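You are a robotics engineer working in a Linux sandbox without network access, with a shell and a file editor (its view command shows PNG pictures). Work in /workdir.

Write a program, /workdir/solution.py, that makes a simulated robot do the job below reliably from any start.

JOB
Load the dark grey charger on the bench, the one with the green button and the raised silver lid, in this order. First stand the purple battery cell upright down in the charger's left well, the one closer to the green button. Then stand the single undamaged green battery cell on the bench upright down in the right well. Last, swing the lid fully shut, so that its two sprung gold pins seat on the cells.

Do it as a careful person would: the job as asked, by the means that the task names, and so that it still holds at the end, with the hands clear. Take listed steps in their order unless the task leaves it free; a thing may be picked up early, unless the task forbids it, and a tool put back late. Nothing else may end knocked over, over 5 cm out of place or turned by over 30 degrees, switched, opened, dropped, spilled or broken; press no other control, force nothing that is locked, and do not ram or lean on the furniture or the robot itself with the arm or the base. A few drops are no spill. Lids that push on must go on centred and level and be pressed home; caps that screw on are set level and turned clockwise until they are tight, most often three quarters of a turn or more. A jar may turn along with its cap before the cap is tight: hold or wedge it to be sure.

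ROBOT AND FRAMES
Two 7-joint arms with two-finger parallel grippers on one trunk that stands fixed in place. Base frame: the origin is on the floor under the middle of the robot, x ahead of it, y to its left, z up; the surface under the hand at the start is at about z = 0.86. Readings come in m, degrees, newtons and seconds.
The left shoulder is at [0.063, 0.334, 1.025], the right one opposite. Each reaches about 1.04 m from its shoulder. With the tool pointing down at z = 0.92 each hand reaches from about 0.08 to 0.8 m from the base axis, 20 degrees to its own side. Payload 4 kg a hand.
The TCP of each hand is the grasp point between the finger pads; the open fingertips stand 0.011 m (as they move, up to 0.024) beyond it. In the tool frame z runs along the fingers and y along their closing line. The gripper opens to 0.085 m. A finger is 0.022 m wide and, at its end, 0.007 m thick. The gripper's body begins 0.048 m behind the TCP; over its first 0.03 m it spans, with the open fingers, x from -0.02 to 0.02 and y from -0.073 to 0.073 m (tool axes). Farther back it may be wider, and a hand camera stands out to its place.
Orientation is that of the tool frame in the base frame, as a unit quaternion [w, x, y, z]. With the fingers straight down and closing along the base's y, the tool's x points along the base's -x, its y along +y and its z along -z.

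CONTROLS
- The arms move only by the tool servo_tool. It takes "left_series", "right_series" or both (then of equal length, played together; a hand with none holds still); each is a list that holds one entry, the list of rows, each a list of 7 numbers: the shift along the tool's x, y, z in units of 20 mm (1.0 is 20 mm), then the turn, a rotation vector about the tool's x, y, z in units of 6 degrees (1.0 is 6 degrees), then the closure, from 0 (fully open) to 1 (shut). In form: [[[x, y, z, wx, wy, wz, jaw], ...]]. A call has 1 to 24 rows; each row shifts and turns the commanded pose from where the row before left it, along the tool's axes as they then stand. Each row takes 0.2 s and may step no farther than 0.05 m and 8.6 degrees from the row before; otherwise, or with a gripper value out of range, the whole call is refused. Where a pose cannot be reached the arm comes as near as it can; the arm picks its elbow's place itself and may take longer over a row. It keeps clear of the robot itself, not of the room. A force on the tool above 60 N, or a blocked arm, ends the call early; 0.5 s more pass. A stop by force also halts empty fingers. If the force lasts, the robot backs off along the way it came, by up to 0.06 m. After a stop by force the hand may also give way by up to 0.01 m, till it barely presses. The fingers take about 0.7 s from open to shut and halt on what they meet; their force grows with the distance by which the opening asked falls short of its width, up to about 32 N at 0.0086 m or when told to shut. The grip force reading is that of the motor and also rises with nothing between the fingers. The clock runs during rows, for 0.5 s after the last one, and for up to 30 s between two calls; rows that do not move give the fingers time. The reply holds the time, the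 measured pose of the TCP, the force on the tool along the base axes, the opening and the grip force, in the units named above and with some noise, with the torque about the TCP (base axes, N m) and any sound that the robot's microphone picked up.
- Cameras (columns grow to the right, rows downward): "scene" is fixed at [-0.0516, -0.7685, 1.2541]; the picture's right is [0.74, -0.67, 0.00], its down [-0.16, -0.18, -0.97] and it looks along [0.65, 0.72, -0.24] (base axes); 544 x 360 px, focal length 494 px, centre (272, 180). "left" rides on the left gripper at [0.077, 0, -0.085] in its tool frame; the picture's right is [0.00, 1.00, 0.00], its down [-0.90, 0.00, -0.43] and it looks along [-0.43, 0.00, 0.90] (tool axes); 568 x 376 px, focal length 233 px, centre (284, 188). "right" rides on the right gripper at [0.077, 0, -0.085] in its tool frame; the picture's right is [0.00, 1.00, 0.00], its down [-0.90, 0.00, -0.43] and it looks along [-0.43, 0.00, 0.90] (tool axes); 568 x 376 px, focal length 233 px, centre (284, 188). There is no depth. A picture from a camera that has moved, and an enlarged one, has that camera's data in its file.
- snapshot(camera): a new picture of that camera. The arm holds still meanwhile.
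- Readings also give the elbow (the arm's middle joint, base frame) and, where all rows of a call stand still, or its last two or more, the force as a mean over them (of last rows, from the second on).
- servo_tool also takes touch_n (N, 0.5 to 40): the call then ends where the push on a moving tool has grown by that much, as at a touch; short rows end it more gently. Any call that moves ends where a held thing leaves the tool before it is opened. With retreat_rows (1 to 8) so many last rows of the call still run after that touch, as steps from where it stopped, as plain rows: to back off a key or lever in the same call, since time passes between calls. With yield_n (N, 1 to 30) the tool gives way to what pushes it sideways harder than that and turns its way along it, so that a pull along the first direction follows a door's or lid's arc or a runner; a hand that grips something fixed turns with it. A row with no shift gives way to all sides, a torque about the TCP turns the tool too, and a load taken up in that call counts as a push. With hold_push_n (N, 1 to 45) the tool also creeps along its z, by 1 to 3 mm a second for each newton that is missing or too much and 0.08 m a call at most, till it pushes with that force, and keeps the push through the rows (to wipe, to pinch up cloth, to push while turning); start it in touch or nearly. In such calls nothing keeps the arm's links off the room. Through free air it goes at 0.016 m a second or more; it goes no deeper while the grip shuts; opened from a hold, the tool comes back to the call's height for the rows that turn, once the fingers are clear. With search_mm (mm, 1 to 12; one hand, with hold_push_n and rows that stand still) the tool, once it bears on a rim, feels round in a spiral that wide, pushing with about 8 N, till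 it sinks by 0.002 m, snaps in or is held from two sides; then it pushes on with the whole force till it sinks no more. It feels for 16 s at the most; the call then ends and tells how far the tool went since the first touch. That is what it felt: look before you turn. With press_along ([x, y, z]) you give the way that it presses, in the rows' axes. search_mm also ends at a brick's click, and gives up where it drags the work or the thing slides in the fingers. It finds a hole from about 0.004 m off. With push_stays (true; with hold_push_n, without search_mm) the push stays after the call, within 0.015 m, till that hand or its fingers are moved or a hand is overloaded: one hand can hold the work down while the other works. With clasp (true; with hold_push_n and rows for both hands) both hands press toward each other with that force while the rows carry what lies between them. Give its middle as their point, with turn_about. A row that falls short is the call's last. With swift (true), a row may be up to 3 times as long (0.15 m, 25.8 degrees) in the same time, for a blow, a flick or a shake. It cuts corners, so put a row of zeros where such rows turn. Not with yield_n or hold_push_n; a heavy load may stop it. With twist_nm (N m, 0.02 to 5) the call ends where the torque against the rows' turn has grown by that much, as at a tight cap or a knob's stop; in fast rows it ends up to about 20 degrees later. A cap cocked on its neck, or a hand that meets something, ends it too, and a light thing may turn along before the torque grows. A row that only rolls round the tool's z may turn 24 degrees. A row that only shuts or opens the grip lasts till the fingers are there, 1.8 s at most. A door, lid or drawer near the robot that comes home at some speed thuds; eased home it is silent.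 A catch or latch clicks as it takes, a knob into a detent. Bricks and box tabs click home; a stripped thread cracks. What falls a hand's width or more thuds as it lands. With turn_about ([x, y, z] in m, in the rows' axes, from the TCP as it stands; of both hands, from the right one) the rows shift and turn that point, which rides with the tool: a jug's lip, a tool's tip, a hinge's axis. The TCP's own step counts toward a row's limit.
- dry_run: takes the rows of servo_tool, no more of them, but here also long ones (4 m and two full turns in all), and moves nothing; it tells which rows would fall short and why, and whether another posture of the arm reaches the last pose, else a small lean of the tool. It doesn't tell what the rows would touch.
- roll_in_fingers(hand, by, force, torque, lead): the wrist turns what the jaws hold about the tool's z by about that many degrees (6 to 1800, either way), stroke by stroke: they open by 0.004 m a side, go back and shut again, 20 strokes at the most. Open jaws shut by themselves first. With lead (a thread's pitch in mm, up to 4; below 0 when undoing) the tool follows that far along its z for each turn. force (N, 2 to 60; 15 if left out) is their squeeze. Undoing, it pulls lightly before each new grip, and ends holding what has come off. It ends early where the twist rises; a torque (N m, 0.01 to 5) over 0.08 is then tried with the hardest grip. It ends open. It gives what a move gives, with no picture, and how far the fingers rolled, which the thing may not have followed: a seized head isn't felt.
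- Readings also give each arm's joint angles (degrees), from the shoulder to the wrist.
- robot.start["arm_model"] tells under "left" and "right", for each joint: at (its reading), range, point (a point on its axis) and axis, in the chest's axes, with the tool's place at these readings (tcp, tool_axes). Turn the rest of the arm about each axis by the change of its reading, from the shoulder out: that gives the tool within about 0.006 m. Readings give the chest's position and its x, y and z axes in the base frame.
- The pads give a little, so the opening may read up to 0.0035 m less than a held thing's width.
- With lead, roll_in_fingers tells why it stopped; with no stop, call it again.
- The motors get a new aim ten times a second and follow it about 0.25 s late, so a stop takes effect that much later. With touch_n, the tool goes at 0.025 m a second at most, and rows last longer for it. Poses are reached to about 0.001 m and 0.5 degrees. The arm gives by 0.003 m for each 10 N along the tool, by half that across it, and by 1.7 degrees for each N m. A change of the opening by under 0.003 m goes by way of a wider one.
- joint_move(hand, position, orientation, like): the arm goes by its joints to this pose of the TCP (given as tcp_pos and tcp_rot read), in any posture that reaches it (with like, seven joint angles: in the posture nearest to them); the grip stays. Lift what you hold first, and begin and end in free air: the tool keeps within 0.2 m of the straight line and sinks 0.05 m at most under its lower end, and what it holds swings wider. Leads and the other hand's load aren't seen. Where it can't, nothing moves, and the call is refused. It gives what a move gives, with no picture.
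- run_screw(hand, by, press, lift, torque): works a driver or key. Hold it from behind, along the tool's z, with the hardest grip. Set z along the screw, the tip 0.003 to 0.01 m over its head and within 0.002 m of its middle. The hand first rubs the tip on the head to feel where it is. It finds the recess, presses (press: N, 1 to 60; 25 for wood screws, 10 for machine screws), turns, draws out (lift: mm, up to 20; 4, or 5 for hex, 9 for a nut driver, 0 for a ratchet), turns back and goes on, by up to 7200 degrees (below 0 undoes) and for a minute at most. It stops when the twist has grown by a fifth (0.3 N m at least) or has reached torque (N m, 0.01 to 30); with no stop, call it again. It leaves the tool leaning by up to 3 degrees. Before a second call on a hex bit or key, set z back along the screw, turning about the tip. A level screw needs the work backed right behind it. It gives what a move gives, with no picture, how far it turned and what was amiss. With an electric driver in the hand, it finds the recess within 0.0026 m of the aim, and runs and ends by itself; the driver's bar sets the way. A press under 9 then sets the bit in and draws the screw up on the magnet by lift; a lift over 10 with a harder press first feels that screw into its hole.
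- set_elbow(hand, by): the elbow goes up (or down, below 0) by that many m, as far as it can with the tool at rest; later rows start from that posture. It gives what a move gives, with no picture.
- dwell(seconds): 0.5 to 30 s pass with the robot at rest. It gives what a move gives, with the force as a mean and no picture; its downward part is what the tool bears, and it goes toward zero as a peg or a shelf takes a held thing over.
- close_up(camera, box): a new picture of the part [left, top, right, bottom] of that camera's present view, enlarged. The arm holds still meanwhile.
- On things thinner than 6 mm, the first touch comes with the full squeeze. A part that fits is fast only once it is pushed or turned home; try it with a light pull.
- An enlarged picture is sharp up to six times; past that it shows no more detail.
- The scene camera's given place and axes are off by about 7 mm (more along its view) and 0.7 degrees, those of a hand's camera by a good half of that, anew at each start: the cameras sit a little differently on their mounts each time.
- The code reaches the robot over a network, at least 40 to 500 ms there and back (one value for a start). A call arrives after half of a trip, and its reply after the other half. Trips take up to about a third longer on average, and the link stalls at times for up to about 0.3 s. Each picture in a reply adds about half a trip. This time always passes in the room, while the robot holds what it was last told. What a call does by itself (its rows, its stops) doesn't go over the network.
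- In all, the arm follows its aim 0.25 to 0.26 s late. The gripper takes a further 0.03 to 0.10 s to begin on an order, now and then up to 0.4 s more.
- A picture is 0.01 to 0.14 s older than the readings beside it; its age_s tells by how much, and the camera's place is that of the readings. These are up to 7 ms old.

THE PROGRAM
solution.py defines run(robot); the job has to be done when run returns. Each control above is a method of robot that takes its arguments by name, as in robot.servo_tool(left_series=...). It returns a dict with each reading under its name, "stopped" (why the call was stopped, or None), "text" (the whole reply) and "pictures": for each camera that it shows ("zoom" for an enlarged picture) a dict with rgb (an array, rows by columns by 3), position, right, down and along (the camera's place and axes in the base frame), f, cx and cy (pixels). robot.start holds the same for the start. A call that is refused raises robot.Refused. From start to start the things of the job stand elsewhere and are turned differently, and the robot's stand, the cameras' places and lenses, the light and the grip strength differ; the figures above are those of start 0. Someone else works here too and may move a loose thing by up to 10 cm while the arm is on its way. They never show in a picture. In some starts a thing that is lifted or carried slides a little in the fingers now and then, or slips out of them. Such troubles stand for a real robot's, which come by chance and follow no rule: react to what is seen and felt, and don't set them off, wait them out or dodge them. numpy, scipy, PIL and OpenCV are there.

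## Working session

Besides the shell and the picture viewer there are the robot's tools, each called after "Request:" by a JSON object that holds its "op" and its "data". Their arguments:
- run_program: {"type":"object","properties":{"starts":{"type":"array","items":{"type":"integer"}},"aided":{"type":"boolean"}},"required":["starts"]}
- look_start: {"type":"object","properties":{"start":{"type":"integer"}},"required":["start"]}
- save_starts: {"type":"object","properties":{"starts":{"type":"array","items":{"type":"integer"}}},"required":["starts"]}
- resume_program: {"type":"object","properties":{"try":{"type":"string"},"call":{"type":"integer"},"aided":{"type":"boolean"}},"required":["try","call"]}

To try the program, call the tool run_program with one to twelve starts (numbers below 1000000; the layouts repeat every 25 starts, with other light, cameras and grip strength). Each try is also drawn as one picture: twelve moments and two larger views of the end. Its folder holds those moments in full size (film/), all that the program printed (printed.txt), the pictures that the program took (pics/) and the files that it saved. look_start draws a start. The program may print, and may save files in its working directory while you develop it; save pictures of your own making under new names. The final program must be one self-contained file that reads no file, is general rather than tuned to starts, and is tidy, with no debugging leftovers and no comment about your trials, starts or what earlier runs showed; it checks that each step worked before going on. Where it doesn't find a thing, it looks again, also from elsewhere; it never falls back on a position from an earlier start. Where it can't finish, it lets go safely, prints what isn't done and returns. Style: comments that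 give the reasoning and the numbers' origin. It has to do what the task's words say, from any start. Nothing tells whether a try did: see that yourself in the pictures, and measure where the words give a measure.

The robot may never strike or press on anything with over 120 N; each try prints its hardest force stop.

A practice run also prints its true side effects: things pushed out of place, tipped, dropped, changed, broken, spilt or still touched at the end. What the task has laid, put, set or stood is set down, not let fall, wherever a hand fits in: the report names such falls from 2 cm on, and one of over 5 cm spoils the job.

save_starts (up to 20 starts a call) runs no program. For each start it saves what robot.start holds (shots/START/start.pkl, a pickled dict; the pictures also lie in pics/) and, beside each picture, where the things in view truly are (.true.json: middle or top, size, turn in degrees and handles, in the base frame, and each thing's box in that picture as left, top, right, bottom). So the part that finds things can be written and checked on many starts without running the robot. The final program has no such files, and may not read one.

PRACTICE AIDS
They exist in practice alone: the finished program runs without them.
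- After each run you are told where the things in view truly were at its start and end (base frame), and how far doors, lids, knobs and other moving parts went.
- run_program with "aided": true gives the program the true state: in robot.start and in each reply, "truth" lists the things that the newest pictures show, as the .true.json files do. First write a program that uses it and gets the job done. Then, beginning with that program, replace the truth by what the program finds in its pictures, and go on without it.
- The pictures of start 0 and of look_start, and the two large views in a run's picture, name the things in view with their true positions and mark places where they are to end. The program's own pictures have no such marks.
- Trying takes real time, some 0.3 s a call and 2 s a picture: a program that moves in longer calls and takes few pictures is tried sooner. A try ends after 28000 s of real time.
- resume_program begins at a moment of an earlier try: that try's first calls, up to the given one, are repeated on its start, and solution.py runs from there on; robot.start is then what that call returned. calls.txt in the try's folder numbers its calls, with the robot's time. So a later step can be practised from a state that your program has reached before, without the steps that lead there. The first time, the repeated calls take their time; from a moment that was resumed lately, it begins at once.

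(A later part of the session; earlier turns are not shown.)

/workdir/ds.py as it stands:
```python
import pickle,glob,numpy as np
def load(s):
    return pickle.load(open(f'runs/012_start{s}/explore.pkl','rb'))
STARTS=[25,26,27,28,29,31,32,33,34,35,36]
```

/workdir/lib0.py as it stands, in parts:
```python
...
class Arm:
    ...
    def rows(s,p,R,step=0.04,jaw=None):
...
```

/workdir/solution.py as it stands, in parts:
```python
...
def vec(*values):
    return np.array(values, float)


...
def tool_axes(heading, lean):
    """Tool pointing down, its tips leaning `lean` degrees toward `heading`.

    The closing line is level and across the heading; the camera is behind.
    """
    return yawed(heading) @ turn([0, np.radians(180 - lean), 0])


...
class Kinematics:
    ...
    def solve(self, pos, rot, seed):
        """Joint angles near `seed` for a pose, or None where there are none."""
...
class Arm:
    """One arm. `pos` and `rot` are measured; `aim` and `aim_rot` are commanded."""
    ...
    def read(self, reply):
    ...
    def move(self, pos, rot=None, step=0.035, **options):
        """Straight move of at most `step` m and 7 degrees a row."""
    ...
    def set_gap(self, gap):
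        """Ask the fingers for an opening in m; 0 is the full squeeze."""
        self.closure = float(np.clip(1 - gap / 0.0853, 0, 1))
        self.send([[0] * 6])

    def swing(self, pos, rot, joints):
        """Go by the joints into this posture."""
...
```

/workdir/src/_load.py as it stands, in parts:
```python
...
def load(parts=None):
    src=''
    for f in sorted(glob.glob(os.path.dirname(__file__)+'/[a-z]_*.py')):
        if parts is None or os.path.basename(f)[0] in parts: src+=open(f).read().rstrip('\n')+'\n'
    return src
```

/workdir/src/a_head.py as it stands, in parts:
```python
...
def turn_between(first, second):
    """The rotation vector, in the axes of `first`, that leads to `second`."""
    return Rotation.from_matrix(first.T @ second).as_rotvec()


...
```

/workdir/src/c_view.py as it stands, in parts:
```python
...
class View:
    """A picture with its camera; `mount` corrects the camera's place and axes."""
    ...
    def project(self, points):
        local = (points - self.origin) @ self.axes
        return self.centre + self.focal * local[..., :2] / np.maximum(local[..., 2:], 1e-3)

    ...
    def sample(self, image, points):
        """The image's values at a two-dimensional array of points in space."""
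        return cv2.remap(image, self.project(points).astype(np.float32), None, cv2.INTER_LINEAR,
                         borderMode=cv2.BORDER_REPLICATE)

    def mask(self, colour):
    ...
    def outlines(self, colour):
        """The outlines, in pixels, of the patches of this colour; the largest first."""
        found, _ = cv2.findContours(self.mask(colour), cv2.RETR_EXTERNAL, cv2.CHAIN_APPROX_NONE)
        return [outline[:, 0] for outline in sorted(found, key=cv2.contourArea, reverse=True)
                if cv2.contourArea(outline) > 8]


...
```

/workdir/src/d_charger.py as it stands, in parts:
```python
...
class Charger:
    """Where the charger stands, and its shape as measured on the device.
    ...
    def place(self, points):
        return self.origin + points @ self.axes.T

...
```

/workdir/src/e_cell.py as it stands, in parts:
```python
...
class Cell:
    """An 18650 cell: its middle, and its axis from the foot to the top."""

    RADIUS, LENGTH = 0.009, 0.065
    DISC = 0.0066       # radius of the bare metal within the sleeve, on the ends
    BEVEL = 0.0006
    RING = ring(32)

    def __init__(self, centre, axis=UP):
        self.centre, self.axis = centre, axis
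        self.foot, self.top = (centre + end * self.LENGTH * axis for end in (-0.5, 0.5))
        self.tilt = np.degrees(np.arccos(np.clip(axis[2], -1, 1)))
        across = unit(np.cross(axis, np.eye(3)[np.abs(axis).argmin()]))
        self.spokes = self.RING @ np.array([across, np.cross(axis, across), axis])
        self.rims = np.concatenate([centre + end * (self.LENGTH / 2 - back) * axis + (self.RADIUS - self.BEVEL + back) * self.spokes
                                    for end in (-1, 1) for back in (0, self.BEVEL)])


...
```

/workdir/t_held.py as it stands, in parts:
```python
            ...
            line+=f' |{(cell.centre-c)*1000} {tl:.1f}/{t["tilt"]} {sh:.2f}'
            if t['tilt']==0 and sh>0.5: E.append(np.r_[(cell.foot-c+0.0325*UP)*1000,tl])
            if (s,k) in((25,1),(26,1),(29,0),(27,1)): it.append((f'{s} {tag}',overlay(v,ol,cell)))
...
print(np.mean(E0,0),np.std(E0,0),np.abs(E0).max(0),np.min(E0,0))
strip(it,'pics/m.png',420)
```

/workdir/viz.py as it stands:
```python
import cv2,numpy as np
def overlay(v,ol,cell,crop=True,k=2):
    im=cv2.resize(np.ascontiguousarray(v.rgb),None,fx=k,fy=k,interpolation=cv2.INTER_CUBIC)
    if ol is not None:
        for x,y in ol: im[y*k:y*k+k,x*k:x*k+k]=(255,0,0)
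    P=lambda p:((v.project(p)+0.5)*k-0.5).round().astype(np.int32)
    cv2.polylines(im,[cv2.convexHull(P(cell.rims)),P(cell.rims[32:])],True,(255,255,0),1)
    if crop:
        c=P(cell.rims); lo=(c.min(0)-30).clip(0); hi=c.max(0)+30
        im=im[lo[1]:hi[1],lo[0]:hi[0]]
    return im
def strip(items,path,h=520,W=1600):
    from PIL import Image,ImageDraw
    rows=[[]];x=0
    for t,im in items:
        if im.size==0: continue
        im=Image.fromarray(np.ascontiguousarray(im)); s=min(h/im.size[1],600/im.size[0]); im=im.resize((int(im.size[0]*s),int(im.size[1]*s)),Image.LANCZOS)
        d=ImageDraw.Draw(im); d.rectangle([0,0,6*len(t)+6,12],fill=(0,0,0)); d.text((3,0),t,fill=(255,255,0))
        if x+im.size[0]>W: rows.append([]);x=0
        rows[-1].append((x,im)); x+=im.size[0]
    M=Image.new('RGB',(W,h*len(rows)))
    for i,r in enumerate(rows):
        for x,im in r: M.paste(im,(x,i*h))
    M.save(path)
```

```bash
cd /workdir && sed -i "s/if t\['tilt'\]==0 and sh>0.5/if t['tilt']==0 and abs(tl)<15/" t_held.py && (python3 t_held.py 0.0092 0.0008 v) > o1 & (cd /workdir; sleep 1; python3 t_held.py 0.0091 0.0007 | tail -2) >/workdir/o2; wait; cd /workdir; cat o1 o2
```

```text
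25 p |[ 2.2 -0.2 -2.7] 1.4/0 1.00 |[ 1.5  0.  -0.7] 0.4/0 1.00 |[-1.3 -0.4  0.6] -0.6/0 0.94 |[-2.  -0.4  0.5] -2.6/0 1.00
25 g |[ 3.7  0.3 -3.5] 2.5/0 0.88 |[ 4.6  0.1 -3. ] 3.9/0 0.98 |[ 0.7  0.5 -1. ] 0.4/0 1.00 |[ 0.5 -0.3 -0.1] 0.3/0 1.00
26 p |[ 2.7  0.5 -1.4] 1.6/0 0.93 |[ 0.6 -0.1 -0.6] 0.2/0 0.96 |[-1.5  0.4  1.4] -0.9/0 0.91 |[-1.2  0.4  0.7] -1.5/0 0.97
26 g |[ 2.1  0.3 -1.5] 1.3/0 1.00 |[ 0.3 -0.1  0.7] -0.4/0 1.00 |[-0.1  0.4  1.1] 39.7/41 1.00 |[0.3 0.1 0.8] 39.5/41 1.00
27 p |[ 1.7  0.6 -0.8] 0.2/0 0.98 |[1.1 1.2 0.3] 0.0/0 0.99 |[0.2 0.9 0.1] -0.1/0 0.99 |[-1.9  0.6  2.4] -2.6/0 1.00
27 g |[ 4.   1.4 -2.8] 2.1/0 0.99 |[ 4.6  1.3 -2. ] 2.1/0 0.98 |[-0.3  1.4  0.6] -0.2/0 0.97 |[ 1.   1.3 -0.4] 0.9/0 0.99
28 p |[ 2.5  0.7 -1.8] 2.1/0 1.00 |[ 1.3  0.7 -0.6] 1.5/0 1.00 |[-0.1  0.   1.5] 0.9/0 1.00 |[-0.6  0.5  0.9] -1.2/0 1.00
28 g |[ 3.3  0.7 -2.7] 2.1/0 1.00 |[ 2.4  0.7 -0.7] 1.1/0 0.99 |[0.6 0.7 0. ] 0.9/0 1.00 |[-0.   0.7  0.6] 0.4/0 1.00
29 p |[ 1.2  1.2 -2. ] 0.3/0 0.99 |[ 0.8  0.4 -1.8] 0.0/0 0.99 |[-2.9  0.6  1. ] -1.5/0 1.00 |[-2.8  0.2  1.1] -3.1/0 1.00
29 g |[ 2.4  1.3 -2.7] 1.7/0 0.97 |[ 2.3  0.8 -1.8] 1.8/0 0.96 |[ 0.4  0.7 -0.2] 1.9/0 0.95 |[ 0.5  0.9 -1.2] 0.6/0 1.00
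31 p |[ 3.7 -0.8  0.1] 4.5/0 1.00 |[ 4.5 -1.2 -0.1] 5.3/0 0.97 |[-2.2 -1.   3.1] -2.2/0 0.98 |[-2.4 -0.8  2.7] -1.5/0 1.00
31 g |[ 1.6 -1.1 -0.2] 0.6/0 1.00 |[ 2.3 -1.4 -0.4] 1.6/0 1.00 |[ 0.2 -1.2  1.8] 0.2/0 1.00 |[ 1.3 -0.8  0.7] 0.8/0 1.00
32 p |[ 6.6 -0.2 -5.3] 5.4/0 0.88 |[ 5.4  0.7 -3.3] 4.3/0 0.90 |[ 3.4  0.1 -2.7] 3.6/0 0.87 |[ 0.8 -0.3 -0.5] -0.2/0 0.87
32 g |[ 4.1  0.5 -3.8] 2.1/0 0.94 |[ 4.3 -0.  -3.2] 2.0/0 0.96 |[ 0.3  0.4 -0.1] -0.0/0 0.98 |[ 1.   0.3 -1. ] 0.4/0 1.00
33 p |[ 4.4 -0.3 -1.6] 4.6/0 1.00 |[ 2.8 -0.4 -0.7] 2.8/0 0.95 |[ 2.1 -0.2 -0.6] 2.4/0 0.97 |[ 0.1 -0.5  0.8] -0.0/0 1.00
33 g |[ 2.4  0.1 -2.3] 1.3/1 0.99
34 p |[ 1.9  0.1 -0.5] 0.5/0 1.00 |[ 2.  -0.1 -1.2] -0.1/0 1.00 |[-1.9 -0.2  2.1] -1.8/1 1.00 |[-1.5 -0.   1.7] -2.8/0 0.97
34 g |[ 3.4  0.4 -2.4] 2.1/0 0.97 |[1.1 0.3 0. ] 1.0/0 0.96 |[ 0.6 -0.   0. ] 0.4/0 0.98 |[ 1.6 -0.3 -0.3] 1.4/0 1.00
35 p |[ 0.7  0.5 -1. ] 0.9/0 0.99 |[-46.6  -0.2 135.8] 119.3/2 0.86 |[-26.8   0.6 118.4] 89.1/0 0.54
36 p |[ 2.5 -0.  -1.7] 1.2/0 0.99 |[ 4.6  0.6 -1.4] 5.8/0 1.00 |[ 1.7 -0.1 -0.5] 1.0/0 1.00 |[0.7 0.2 0.1] 0.9/0 1.00
36 g |[ 1.5 -0.2 -1.1] 0.8/0 0.98 |[ 3.1  0.1 -1.3] 1.8/0 0.99 |[ 1.2  0.2 -0.8] 1.0/0 1.00 |[ 1.3 -0.1 -0.3] 0.6/0 0.98
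[ 0.9  0.2 -0.6  1. ] [1.1 0.7 1.5 1.8] [3.5 1.5 5.2 5.8]
[0.2 0.2 0.9] [0.3 0.3 0.1] [0.7 0.8 1. ] [-0.4 -0.4  0.8]
[0.4 0.2 0.  0.2] [1.1 0.7 1.6 1.8] [2.9 1.5 3.8 4.3]
[0.1 0.2 0.9] [0.3 0.3 0.1] [0.7 0.8 1. ] [-0.4 -0.4  0.8]
```

```bash
cd /workdir && sed -i 's/RADIUS, LENGTH = 0.009, 0.065/RADIUS, LENGTH = 0.0091, 0.065/; s/BEVEL = 0.0006/BEVEL = 0.0007/' src/e_cell.py && cat > mk.py <<'E'
import sys
from src._load import load
parts=sys.argv[1]; extra=''.join(open(f).read() for f in sys.argv[2:])
open('solution.py','w').write(load(None if parts=='all' else parts)+extra)
E
mkdir -p dev && cat > dev/grip.py <<'E'
import pickle
def run(robot):
    a=Arm(robot,'right'); l=Arm(robot,'left'); shots=[]
    p,R=vec(0.42,0.12,1.05),tool_axes(-90,75); 
    l.swing(p,R,max((l.model.solve(p,R,s) for s in ([-20,10,0,80,0,90,140],[0,10,0,80,0,90,0],[-20,30,-40,90,60,90,-100],[-40,30,0,90,90,90,0])),key=l.model.margin))
    p,R=vec(0.42,-0.28,1.0),tool_axes(0,0); a.swing(p,R,a.model.solve(p,R,[5,10,-25,85,20,70,135]))
    def snap(t):
        r=robot.snapshot(camera='left'); r=robot.close_up(camera='left',box=[134,0,434,300]); shots.append((t,r['pictures']['zoom'],a.pos,a.rot))
    a.set_gap(0.045); snap('side')
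    a.move(p,tool_axes(-90,0),rest=2); snap('front45'); a.set_gap(0.018); snap('front18')
    pickle.dump(shots,open('g.pkl','wb'))
E
python3 mk.py abc dev/grip.py
```

```text
(no output)
```

Request:
{"op": "run_program", "data": {"starts": [9], "aided": true}}

```text
start 9: the program ran to its end; ended at 17 s after 11 calls; force stops 0; side effects: none; picture: runs/013_start9/film.png
truly, at the start (base frame, m): purple battery cell middle [0.666, 0.115, 0.892], turned -111.0 degrees; left charger well top [0.73, -0.055, 0.872], turned 180.0 degrees; green battery cell middle [0.625, -0.061, 0.892], turned 149.0 degrees; right charger well top [0.73, -0.095, 0.872], turned 180.0 degrees; charger lid middle [0.817, -0.075, 1.004], turned to 100.0 degrees (shut 0.0, open 100.0); module tray middle [0.562, 0.41, 0.87], turned 180.0 degrees
truly, at the end (base frame, m): purple battery cell middle [0.666, 0.115, 0.892], turned -111.0 degrees; green battery cell middle [0.625, -0.061, 0.892], turned 149.0 degrees; right charger well top [0.73, -0.095, 0.872], turned 180.0 degrees; charger lid middle [0.817, -0.075, 1.004], turned to 100.0 degrees (shut 0.0, open 100.0); sponge middle [0.45, -0.57, 0.976]; quarantine tin middle [0.63, -0.55, 1.014], turned -90.0 degrees; tin lid middle [0.63, -0.55, 1.068], turned -90.0 degrees; marker pen middle [0.73, 0.2, 0.869], turned -96.0 degrees; module tray middle [0.562, 0.41, 0.87], turned 180.0 degrees; charger right contact pin middle [0.806, -0.095, 1.026], slid to -0.0 (shut 0.0, open 0.004); steel dish middle [0.45, -0.72, 0.98], turned 180.0 degrees
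truly, parts that move: charger lid turns from 0 (shut) to 100 (open) degrees: 100 at the start, 100 to 100 on the way, 100 at the end; charger start button slides from 0 (shut) to 4 (open) mm: -0 at the start, -0 to -0 on the way, -0 at the end; charger mode switch turns from -60 (shut) to 60 (open) degrees: 0 at the start, 0 to 0 on the way, 0 at the end; charger right contact pin slides from 0 (shut) to 4 (open) mm: -0 at the start, -0 to -0 on the way, -0 at the end
```

```bash
cd /workdir && cat > t3.py <<'E'
from ds import *
from viz import *
from src._load import load as L
exec(L('abcde'))
it=[]
def grid(v,f,us,vs,res=0.0005):
    U,V=np.meshgrid(np.arange(*us,res),np.arange(*vs,res)[::-1]); im=v.sample(np.ascontiguousarray(v.rgb),f(U,V)).copy()
    im=(255*(im/255)**0.6).astype(np.uint8)
    for u in np.arange(np.ceil(us[0]/0.02)*0.02,us[1],0.02):
        x=int((u-us[0])/res); im[::4,x]=(255,255,0); cv2.putText(im,'%d'%round(u*1000),(x+2,im.shape[0]-4),0,0.35,(255,0,0))
    for w in np.arange(np.ceil(vs[0]/0.02)*0.02,vs[1],0.02):
        y=im.shape[0]-1-int((w-vs[0])/res); im[y,::4]=(255,255,0); cv2.putText(im,'%d'%round(w*1000),(2,y-2),0,0.35,(255,0,0))
    return im
for t,p,pos,rot in pickle.load(open('runs/013_start9/g.pkl','rb')):
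    v=View(p); k=0 if t=='side' else 1
    it.append((t,grid(v,lambda U,V:pos+U[...,None]*rot[:,k]-V[...,None]*rot[:,2],(-0.12,0.14),(-0.04,0.26))))
cal=pickle.load(open('cal.pkl','rb')); o,h,m,cast=cal[36]; d=load(36)
for k,z in((1,0.0),(1,-0.037),(0,0.05)):
    v=View(d[k][1],m); it.append((f'z={z}',grid(v,lambda U,V:o+U[...,None]*[0,-1,0]+V[...,None]*[1,0,0]+[0,0,z],(-0.17,0.09),(-0.11,0.19))))
strip(it,'pics/m.png',600)
E
python3 t3.py
```

```text
(no output)
```

View /workdir/pics/m.png

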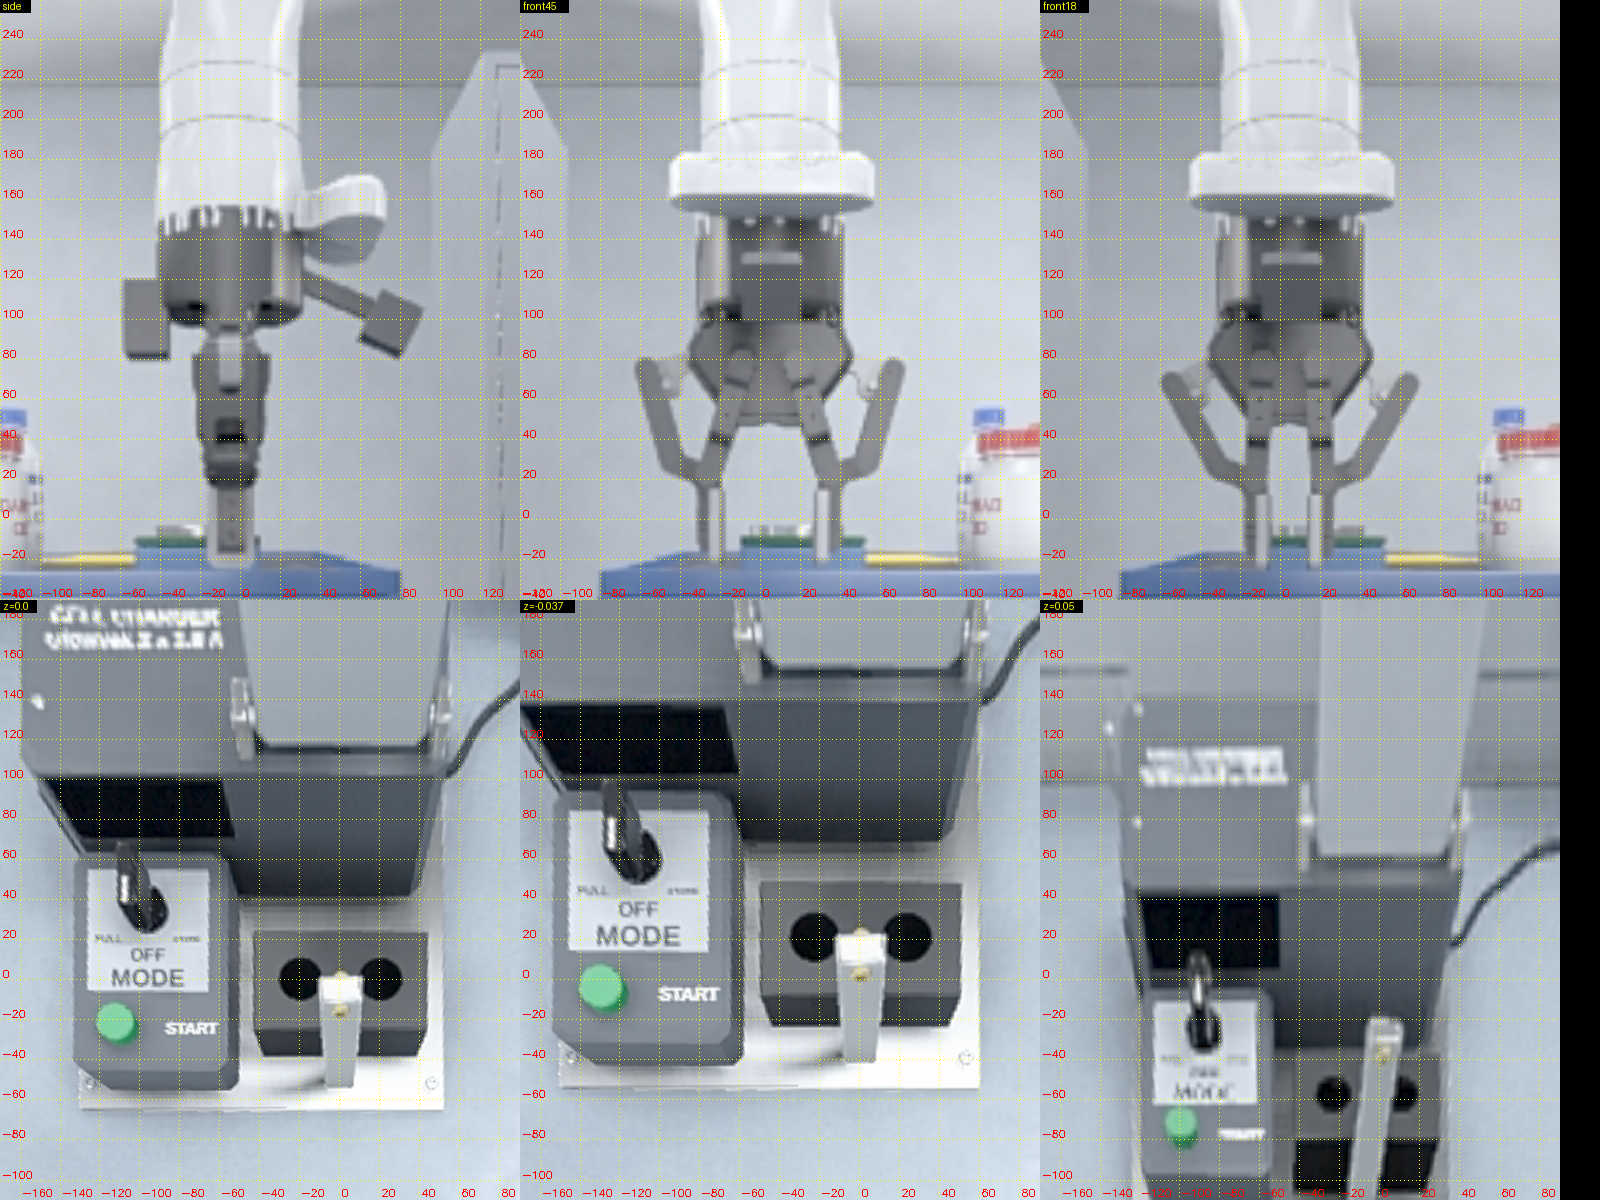

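```bash
cd /workdir && cat > dev/dry.py <<'E'
import time
def run(robot):
    a=Arm(robot,'right'); l=Arm(robot,'left')
    print(robot.start['arm_model']['right']['range'])
    l.swing(vec(0.33,0.47,1.18),tool_axes(60,0),vec(-20,10,0,80,0,90,140))
    a.swing(vec(0.36,-0.08,1.17),tool_axes(0,18),vec(5,10,-25,85,20,70,135)); print(a.joints,l.joints)
    def dry(poses):
        p,R=a.aim,a.aim_rot; rows=[]
        for q,S in poses:
            rows.append([*(R.T@(q-p)/0.02),*(np.degrees(turn_between(R,S))/6),0.]); p,R=q,S
        t=time.time(); r=robot.dry_run(right_series=[[[float(x) for x in w] for w in rows]]); print(round(time.time()-t,2),{k:v for k,v in r.items()})
    dry([(vec(0.6,0,1.0),tool_axes(0,18)),(vec(0.6,0,0.92),tool_axes(0,18))])
    dry([(vec(0.6,0,1.0),tool_axes(0,18)),(vec(0.9,0.3,0.92),tool_axes(0,18))])
    dry([(vec(0.5,0,1.0),tool_axes(h,18)) for h in (0,60,120,180)])
    dry([(vec(0.5,0,1.0),tool_axes(h,18)) for h in (0,-60,-120,-180,-240,-300,-360)])
    dry([(vec(0.4,0,1.0),tool_axes(0,18)),(vec(0.25,0,0.95),tool_axes(0,60))])
    print(robot.dwell(seconds=0.5)['time'])
E
python3 mk.py abc dev/dry.py
```

```text
(no output)
```

Request:
{"op": "run_program", "data": {"starts": [9], "aided": true}}

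```text
start 9: the program ran to its end; ended at 21 s after 8 calls; force stops 0; side effects: none; picture: runs/014_start9/film.png
truly, at the start (base frame, m): purple battery cell middle [0.666, 0.115, 0.892], turned -111.0 degrees; left charger well top [0.73, -0.055, 0.872], turned 180.0 degrees; green battery cell middle [0.625, -0.061, 0.892], turned 149.0 degrees; right charger well top [0.73, -0.095, 0.872], turned 180.0 degrees; charger lid middle [0.817, -0.075, 1.004], turned to 100.0 degrees (shut 0.0, open 100.0); module tray middle [0.562, 0.41, 0.87], turned 180.0 degrees
truly, at the end (base frame, m): purple battery cell middle [0.666, 0.115, 0.892], turned -111.0 degrees; left charger well top [0.73, -0.055, 0.872], turned 180.0 degrees; green battery cell middle [0.625, -0.061, 0.892], turned 149.0 degrees; right charger well top [0.73, -0.095, 0.872], turned 180.0 degrees; charger lid middle [0.817, -0.075, 1.004], turned to 100.0 degrees (shut 0.0, open 100.0); module tray middle [0.562, 0.41, 0.87], turned 180.0 degrees
truly, parts that move: charger lid turns from 0 (shut) to 100 (open) degrees: 100 at the start, 100 to 100 on the way, 100 at the end; charger start button slides from 0 (shut) to 4 (open) mm: -0 at the start, -0 to -0 on the way, -0 at the end
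0.562, 0.41, 0.87], 'size': [0.192, 0.534, 0.02], 'yaw': 180.0, 'tilt': 0, 'foot_top_z': [0.86, 0.88]}], 'pictures': {}}
0.22 {'stopped': None, 'text': 'every row is in reach', 'every row is in reach': '', 'truth': [{'name': 'purple battery cell', 'centre': [0.666, 0.115, 0.892], 'size': [0.018, 0.018, 0.065], 'yaw': -111.0, 'tilt': 0, 'foot_top_z': [0.86, 0.925]}, {'name': 'left charger well', 'top': [0.73, -0.055, 0.872], 'size': [0.019, 0.019], 'yaw': 180.0}, {'name': 'green battery cell', 'centre': [0.625, -0.061, 0.892], 'size': [0.018, 0.018, 0.065], 'yaw': 149.0, 'tilt': 0, 'foot_top_z': [0.86, 0.925]}, {'name': 'right charger well', 'top': [0.73, -0.095, 0.872], 'size': [0.019, 0.019], 'yaw': 180.0}, {'name': 'charger lid', 'centre': [0.817, -0.075, 1.004], 'handles': [[0.853, -0.075, 1.038]], 'moves': 'turns', 'axis': [0.0, 1.0, 0.0], 'pivot': [0.804, -0.075, 0.951], 'now': 100.0, 'shut_open': [0.0, 100.0]}, {'name': 'module tray', 'centre': [0.562, 0.41, 0.87], 'size': [0.192, 0.534, 0.02], 'yaw': 180.0, 'tilt': 0, 'foot_top_z': [0.86, 0.88]}], 'pictures': {}}
0.33 {'stopped': None, 'text': "right hand would fall short: row 2 (row 2: the arm would meet the robot's body; short by 0.019 m and 5.0 degrees; no clear posture reaches the last pose from here; it does with the tool turned by [-8.0, 0.0, -13.0] degrees about the base axes)", 'right hand would fall short': "row 2 (row 2: the arm would meet the robot's body; short by 0.019 m and 5.0 degrees; no clear posture reaches the last pose from here; it does with the tool turned by [-8.0, 0.0, -13.0] degrees about the base axes)", 'truth': [{'name': 'purple battery cell', 'centre': [0.666, 0.115, 0.892], 'size': [0.018, 0.018, 0.065], 'yaw': -111.0, 'tilt': 0, 'foot_top_z': [0.86, 0.925]}, {'name': 'left charger well',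 'top': [0.73, -0.055, 0.872], 'size': [0.019, 0.019], 'yaw': 180.0}, {'name': 'green battery cell', 'centre': [0.625, -0.061, 0.892], 'size': [0.018, 0.018, 0.065], 'yaw': 149.0, 'tilt': 0, 'foot_top_z': [0.86, 0.925]}, {'name': 'right charger well', 'top': [0.73, -0.095, 0.872], 'size': [0.019, 0.019], 'yaw': 180.0}, {'name': 'charger lid', 'centre': [0.817, -0.075, 1.004], 'handles': [[0.853, -0.075, 1.038]], 'moves': 'turns', 'axis': [0.0, 1.0, 0.0], 'pivot': [0.804, -0.075, 0.951], 'now': 100.0, 'shut_open': [0.0, 100.0]}, {'name': 'module tray', 'centre': [0.562, 0.41, 0.87], 'size': [0.192, 0.534, 0.02], 'yaw': 180.0, 'tilt': 0, 'foot_top_z': [0.86, 0.88]}], 'pictures': {}}
20.5
```

```bash
cd /workdir && sed "s/'truth.*//" runs/014_start9/printed.txt | cut -c1-330; cat runs/014_start9/calls.txt | cut -c1-100
```

```text
[[-175.0, 175.0], [-126.0, 126.0], [-175.0, 175.0], [2.0, 145.0], [-175.0, 175.0], [-117.0, 117.0], [-175.0, 175.0]]
[ 18.6   2.8 -33.6  84.2  15.6  82.6 127.5] [-2.400e+01 -1.300e+00  3.700e+00  8.320e+01 -1.000e-01  9.790e+01
  1.476e+02]
0.18 {'stopped': None, 'text': 'every row is in reach', 'every row is in reach': '', 
0.41 {'stopped': None, 'text': 'right hand would fall short: row 2 (row 2: joint 4 at its end (1 is at the shoulder); short by 0.287 m and 0.0 degrees; no clear posture reaches the last pose from here)', 'right hand would fall short': 'row 2 (row 2: joint 4 at its end (1 is at the shoulder); short by 0.287 m and 0.0 degrees; no 
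0.47 {'stopped': None, 'text': 'right hand would fall short: row 3, 4 (row 3: joint 7 at its end (1 is at the shoulder); short by 0.0 m and 38.0 degrees; another posture of the arm reaches the last pose)', 'right hand would fall short': 'row 3, 4 (row 3: joint 7 at its end (1 is at the shoulder); short by 0.0 m and 38.0 degrees;
0.22 {'stopped': None, 'text': 'every row is in reach', 'every row is in reach': '', 
0.33 {'stopped': None, 'text': "right hand would fall short: row 2 (row 2: the arm would meet the robot's body; short by 0.019 m and 5.0 degrees; no clear posture reaches the last pose from here; it does with the tool turned by [-8.0, 0.0, -13.0] degrees about the base axes)", 'right hand would fall short': "row 2 (row 2: the ar
20.5
1 15.2 s joint_move
2 17.8 s joint_move
3 18.1 s dry_run
4 18.4 s dry_run
5 18.7 s dry_run
6 19.0 s dry_run
7 19.3 s dry_run
8 20.5 s dwell
```

```bash
cd /workdir && ls runs/011_start9 runs/010_start9; for r in 010 011; do sed -n '/^def run/,$p' runs/${r}_start9/*.py 2>/dev/null| cut -c1-220; cut -c1-200 runs/${r}_start9/printed.txt | tail -32; done
```

```text
runs/010_start9:
calls.txt
explore.pkl
film
film.png
pics
printed.txt
solution.py

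runs/011_start9:
calls.txt
explore.pkl
film
film.png
pics
printed.txt
solution.py
def run(robot):
    W=np.array([0.73,-0.075,0.872])
    a=Arm2(robot,'right')
    shots=[]
    def snap(tag):
        r=robot.snapshot(camera='right'); shots.append((tag,r['pictures']['right'],a.last,r['truth'])); return r
    piv=np.array([W[0]+0.074,W[1],0.951])
    def G(A,r=0.094,n=0.015):
        A=np.radians(A); return piv+r*np.array([-np.cos(A),0,np.sin(A)])+n*np.array([np.sin(A),0,np.cos(A)])
    R=orient(0,-40)
    def lid(tag):
        r=snap(tag); print('   lid',tr(r,'charger lid')['now'],[ (t['now']) for t in r['truth'] if 'pin' in t['name']],'err',((a.p-a.cp)*1000).round(1),'T',a.last['right_wrist_torque'])
    a.go(G(60),R,jaw=0.215); brief(a.last); lid('grip')
    for A0,A1 in ((60,30),(30,15)):
        brief(a.path([(G(A),R) for A in np.linspace(A0,A1,int((A0-A1)/2.5)+2)[1:]],still=3),'arc %d'%A1); lid('arc%d'%A1)
    brief(a.go(a.cp,jaw=0.0,still=3),'rel'); lid('rel')
    a.go(a.cp-R[:,2]*0.06); lid('back')
    R=orient(0,-18)
    tip=lambda A: G(A,n=0.033)-R[:,2]*(0.004+0.024)
    a.go(tip(25),R,jaw=1.0); lid('above')
    for A0,A1 in ((25,12),(12,6),(6,3),(3,1),(1,0),(0,-1),(-1,-2),(-2,-3),(-3,-4),(-4,-5),(-5,-6)):
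        brief(a.path([(tip(A),R) for A in np.linspace(A0,A1,int((A0-A1)/2.5)+2)[1:]],still=3),'press %d'%A1); lid('press%d'%A1)
        if a.last['right_contact_force'][2]>25: break
    a.go(a.cp+[0,0,0.06],jaw=0); lid('end')
    pickle.dump(shots,open('explore.pkl','wb'))
   lid 60.2 [-0.0, -0.0] err [ 1.  -0.3 -0.7] T [0.06, -0.04, -0.06]
arc 30 103.8 [0.7338, -0.0755, 1.0173] F [4.1, -2.5, 0.5] gap 0.0699 6.0 q [23.4, 35.8, -8.1, 75.8, 38.6, 37.5, 127.1] None []
   lid 33.9 [-0.0, -0.0] err [ 3.7 -0.5  6.3] T [0.01, -0.07, 0.03]
arc 15 106.9 [0.721, -0.0753, 0.9971] F [6.5, -1.6, -0.6] gap 0.0699 5.8 q [25.0, 35.2, -6.0, 80.7, 40.9, 33.6, 122.8] None []
   lid 19.3 [-0.0, -0.0] err [ 3.9 -0.3  7.3] T [0.03, -0.08, 0.0]
rel 109.9 [0.722, -0.075, 0.9998] F [0.2, 0.3, 0.8] gap 0.0852 0.1 q [25.0, 35.2, -6.0, 80.6, 41.0, 33.5, 122.8] None []
   lid 20.8 [-0.0, -0.0] err [ 4.9  0.  10. ] T [0.03, -0.02, 0.01]
   lid 20.8 [-0.0, -0.0] err [-1.2  2.5  2.9] T [0.01, 0.02, 0.02]
   lid 20.8 [] err [0.3 0.7 2.2] T [0.0, 0.02, -0.02]
press 12 116.7 [0.7107, -0.0751, 1.0324] F [-0.1, 0.7, 0.6] gap 0.0 19.8 q [16.8, 46.0, -21.4, 45.0, 24.6, 75.3, 147.4] None []
   lid 13.8 [] err [ 0.4 -0.1  2.9] T [0.01, -0.02, 0.0]
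press 6 119.1 [0.706, -0.0738, 1.0243] F [-0.3, -0.6, -0.5] gap 0.0 20.2 q [16.7, 45.3, -21.4, 47.8, 24.7, 73.3, 146.4] None []
   lid 7.8 [] err [0.7 1.2 4. ] T [0.01, -0.01, 0.02]
press 3 121.3 [0.7029, -0.0746, 1.0193] F [-0.1, -0.6, 0.3] gap 0.0 20.3 q [16.5, 44.9, -21.5, 49.6, 24.8, 72.1, 145.9] None []
   lid 5.0 [] err [-0.3  0.4  3.8] T [0.01, 0.01, -0.04]
press 1 123.3 [0.7018, -0.075, 1.0165] F [0.3, -0.2, 0.3] gap 0.0 20.3 q [16.3, 44.7, -21.5, 50.6, 24.8, 71.4, 145.7] None []
   lid 3.2 [] err [-0.1  0.   4.2] T [-0.01, 0.0, -0.02]
press 0 125.3 [0.7005, -0.0747, 1.0142] F [-0.2, -1.0, 2.8] gap 0.0 16.1 q [16.3, 44.5, -21.4, 51.3, 24.9, 70.9, 145.4] None []
   lid 2.4 [] err [-0.8  0.3  3.6] T [-0.03, -0.01, -0.01]
press -1 127.2 [0.6993, -0.0743, 1.0135] F [-0.1, -1.6, 2.9] gap 0.0 15.5 q [16.3, 44.4, -21.4, 51.7, 24.9, 70.6, 145.2] None []
   lid 2.0 [] err [-1.5  0.7  4.5] T [0.02, -0.02, -0.05]
press -2 129.2 [0.6993, -0.0744, 1.0134] F [-1.0, -2.0, 5.0] gap 0.0 16.3 q [16.3, 44.4, -21.5, 51.8, 24.9, 70.4, 145.2] None []
   lid 2.0 [] err [-1.   0.6  6.1] T [-0.03, 0.01, -0.04]
press -3 131.1 [0.6982, -0.0744, 1.01] F [-0.8, 0.0, 2.5] gap 0.0 15.8 q [16.2, 44.6, -21.5, 51.8, 24.8, 70.6, 145.3] None ['heard: click']
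   lid -0.0 [] err [-1.5  0.6  4.3] T [-0.01, 0.0, -0.02]
press -4 133.0 [0.6982, -0.0744, 1.01] F [-1.2, -0.3, 4.8] gap 0.0 16.4 q [16.2, 44.5, -21.5, 52.1, 24.9, 70.3, 145.1] None []
   lid -0.0 [] err [-1.1  0.6  6. ] T [0.0, 0.0, -0.07]
press -5 135.0 [0.6981, -0.0744, 1.01] F [-1.5, -1.3, 5.2] gap 0.0 16.1 q [16.2, 44.4, -21.5, 52.3, 24.9, 70.2, 145.0] None []
   lid -0.0 [] err [-0.7  0.6  7.7] T [-0.02, -0.03, 0.01]
press -6 136.9 [0.6981, -0.0744, 1.0099] F [-2.3, -1.9, 8.3] gap 0.0 16.5 q [16.2, 44.3, -21.5, 52.5, 24.9, 69.9, 145.0] None []
   lid -0.0 [] err [-0.3  0.6  9.3] T [-0.06, 0.02, -0.01]
   lid -0.0 [] err [ 0.6 -0.6  5.1] T [0.0, 0.0, -0.02]
def run(robot):
    W=np.array([0.73,-0.075,0.872])
    a=Arm2(robot,'right')
    shots=[]
    def zoom(tag,P,half,cam='right'):
        r=robot.snapshot(camera=cam); c=r['pictures'][cam]
        d=np.array(P)-c['position']; z=d@c['along']
        u=c['cx']+c['f']*(d@c['right'])/z; v=c['cy']+c['f']*(d@c['down'])/z; h=c['f']*half/z
        H,Wd=c['rgb'].shape[:2]
        box=[int(max(0,u-1.5*h)),int(max(0,v-h)),int(min(Wd,u+1.5*h)),int(min(H,v+h))]
        r2=robot.close_up(camera=cam,box=box); shots.append((tag,r2,r)); print(tag,[t for t in r2['truth']+r['truth'] if 'pin' in t['name']])
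    a.go([0.60,-0.12,1.07],orient(0,-40))
    a.go([0.63,-0.12,0.95],orient(0,-60)); brief(a.last)
    zoom('front',W+[0,0,0.065],0.03)
    zoom('scene',W+[0,0,0.065],0.04,'scene')
    pickle.dump(shots,open('explore.pkl','wb'))
 143.5 [0.6307, -0.1178, 0.9492] F [-0.5, -0.8, 0.1] gap 0.0853 0.0 q [33.4, 32.0, -2.1, 120.1, 128.1, 40.1, 26.1] None []
front [{'name': 'charger right contact pin', 'centre': [0.73, -0.095, 0.942], 'moves': 'slides', 'axis': [0.0, 0.0, 1.0], 'now': 0.0024, 'shut_open': [0.0, 0.004]}, {'name': 'charger left contact pin'
scene [{'name': 'charger right contact pin', 'centre': [0.73, -0.095, 0.942], 'moves': 'slides', 'axis': [0.0, 0.0, 1.0], 'now': 0.0024, 'shut_open': [0.0, 0.004]}, {'name': 'charger right contact pin
```

```bash
cd /workdir && cat > t4.py <<'E'
from ds import *
from viz import *
from src._load import load as L
exec(L('abcde'))
np.set_printoptions(precision=2,suppress=True,linewidth=160)
cal=pickle.load(open('cal.pkl','rb')); it=[]
COLOURS['gold']=(25,62,0.35)
def lid(ch,A,r,n,y=0):
    A=np.radians(A); return ch.place(ch.HINGE+r*vec(-np.cos(A),0,np.sin(A))+n*vec(np.sin(A),0,np.cos(A))+vec(0,y,0))
for s in STARTS:
    o,h,m,cast=cal[s]; d=load(s); ch=Charger(o,h); v=View(d[1][1],m,cast)
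    cs=np.array([x.mean(0) for x in v.outlines('gold')])
    out=[]
    for y in (-0.02,0.02):
        n=np.arange(-0.02,0,0.001); D=np.array([np.linalg.norm(cs-v.project(lid(ch,100,0.074,k,y)),axis=1).min() for k in n]); out.append((round(float(n[D.argmin()]),3),round(float(D.min()),1)))
    p=v.project(lid(ch,100,0.074,-0.014,0.02)).round().astype(int)
    hsv=cv2.cvtColor(v.balanced,cv2.COLOR_RGB2HSV)
    print(s,out,np.median(hsv[p[1]-1:p[1]+2,p[0]-1:p[0]+2].reshape(-1,3),0),v.project(lid(ch,100,0.074,-0.014,0.02))-v.project(lid(ch,99,0.074,-0.014,0.02)))
    im=v.rgb.copy(); 
    if s<29:
        it.append((str(s),im[200:320,220:350].copy())); im[v.mask('gold')>0]=(255,0,0); it.append((str(s),im[200:320,220:350]))
strip(it,'pics/m.png',360)
E
python3 t4.py
```

```text
25 [(-0.009, 0.2), (-0.011, 0.2)] [41.51  0.45  0.81] [-0.06  0.71]
26 [(-0.012, 0.2), (-0.011, 0.1)] [39.01  0.47  0.67] [-0.07  0.67]
27 [(-0.01, 0.2), (-0.01, 0.1)] [39.8   0.47  0.71] [-0.07  0.73]
28 [(-0.01, 0.2), (-0.011, 0.2)] [38.61  0.42  0.74] [-0.07  0.7 ]
29 [(-0.01, 0.1), (-0.009, 0.1)] [38.43  0.47  0.53] [-0.09  0.69]
31 [(-0.011, 0.2), (-0.011, 0.2)] [38.77  0.48  0.85] [-0.07  0.71]
32 [(-0.012, 0.1), (-0.013, 0.1)] [39.59  0.48  0.83] [-0.07  0.69]
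33 [(-0.012, 0.1), (-0.011, 0.1)] [38.78  0.49  0.75] [-0.07  0.7 ]
34 [(-0.011, 0.3), (-0.011, 0.3)] [39.08  0.48  0.6 ] [-0.08  0.7 ]
35 [(-0.011, 0.1), (-0.011, 0.2)] [38.75  0.48  0.69] [-0.09  0.68]
36 [(-0.011, 0.4), (-0.011, 0.2)] [39.9   0.5   0.68] [-0.09  0.71]
```

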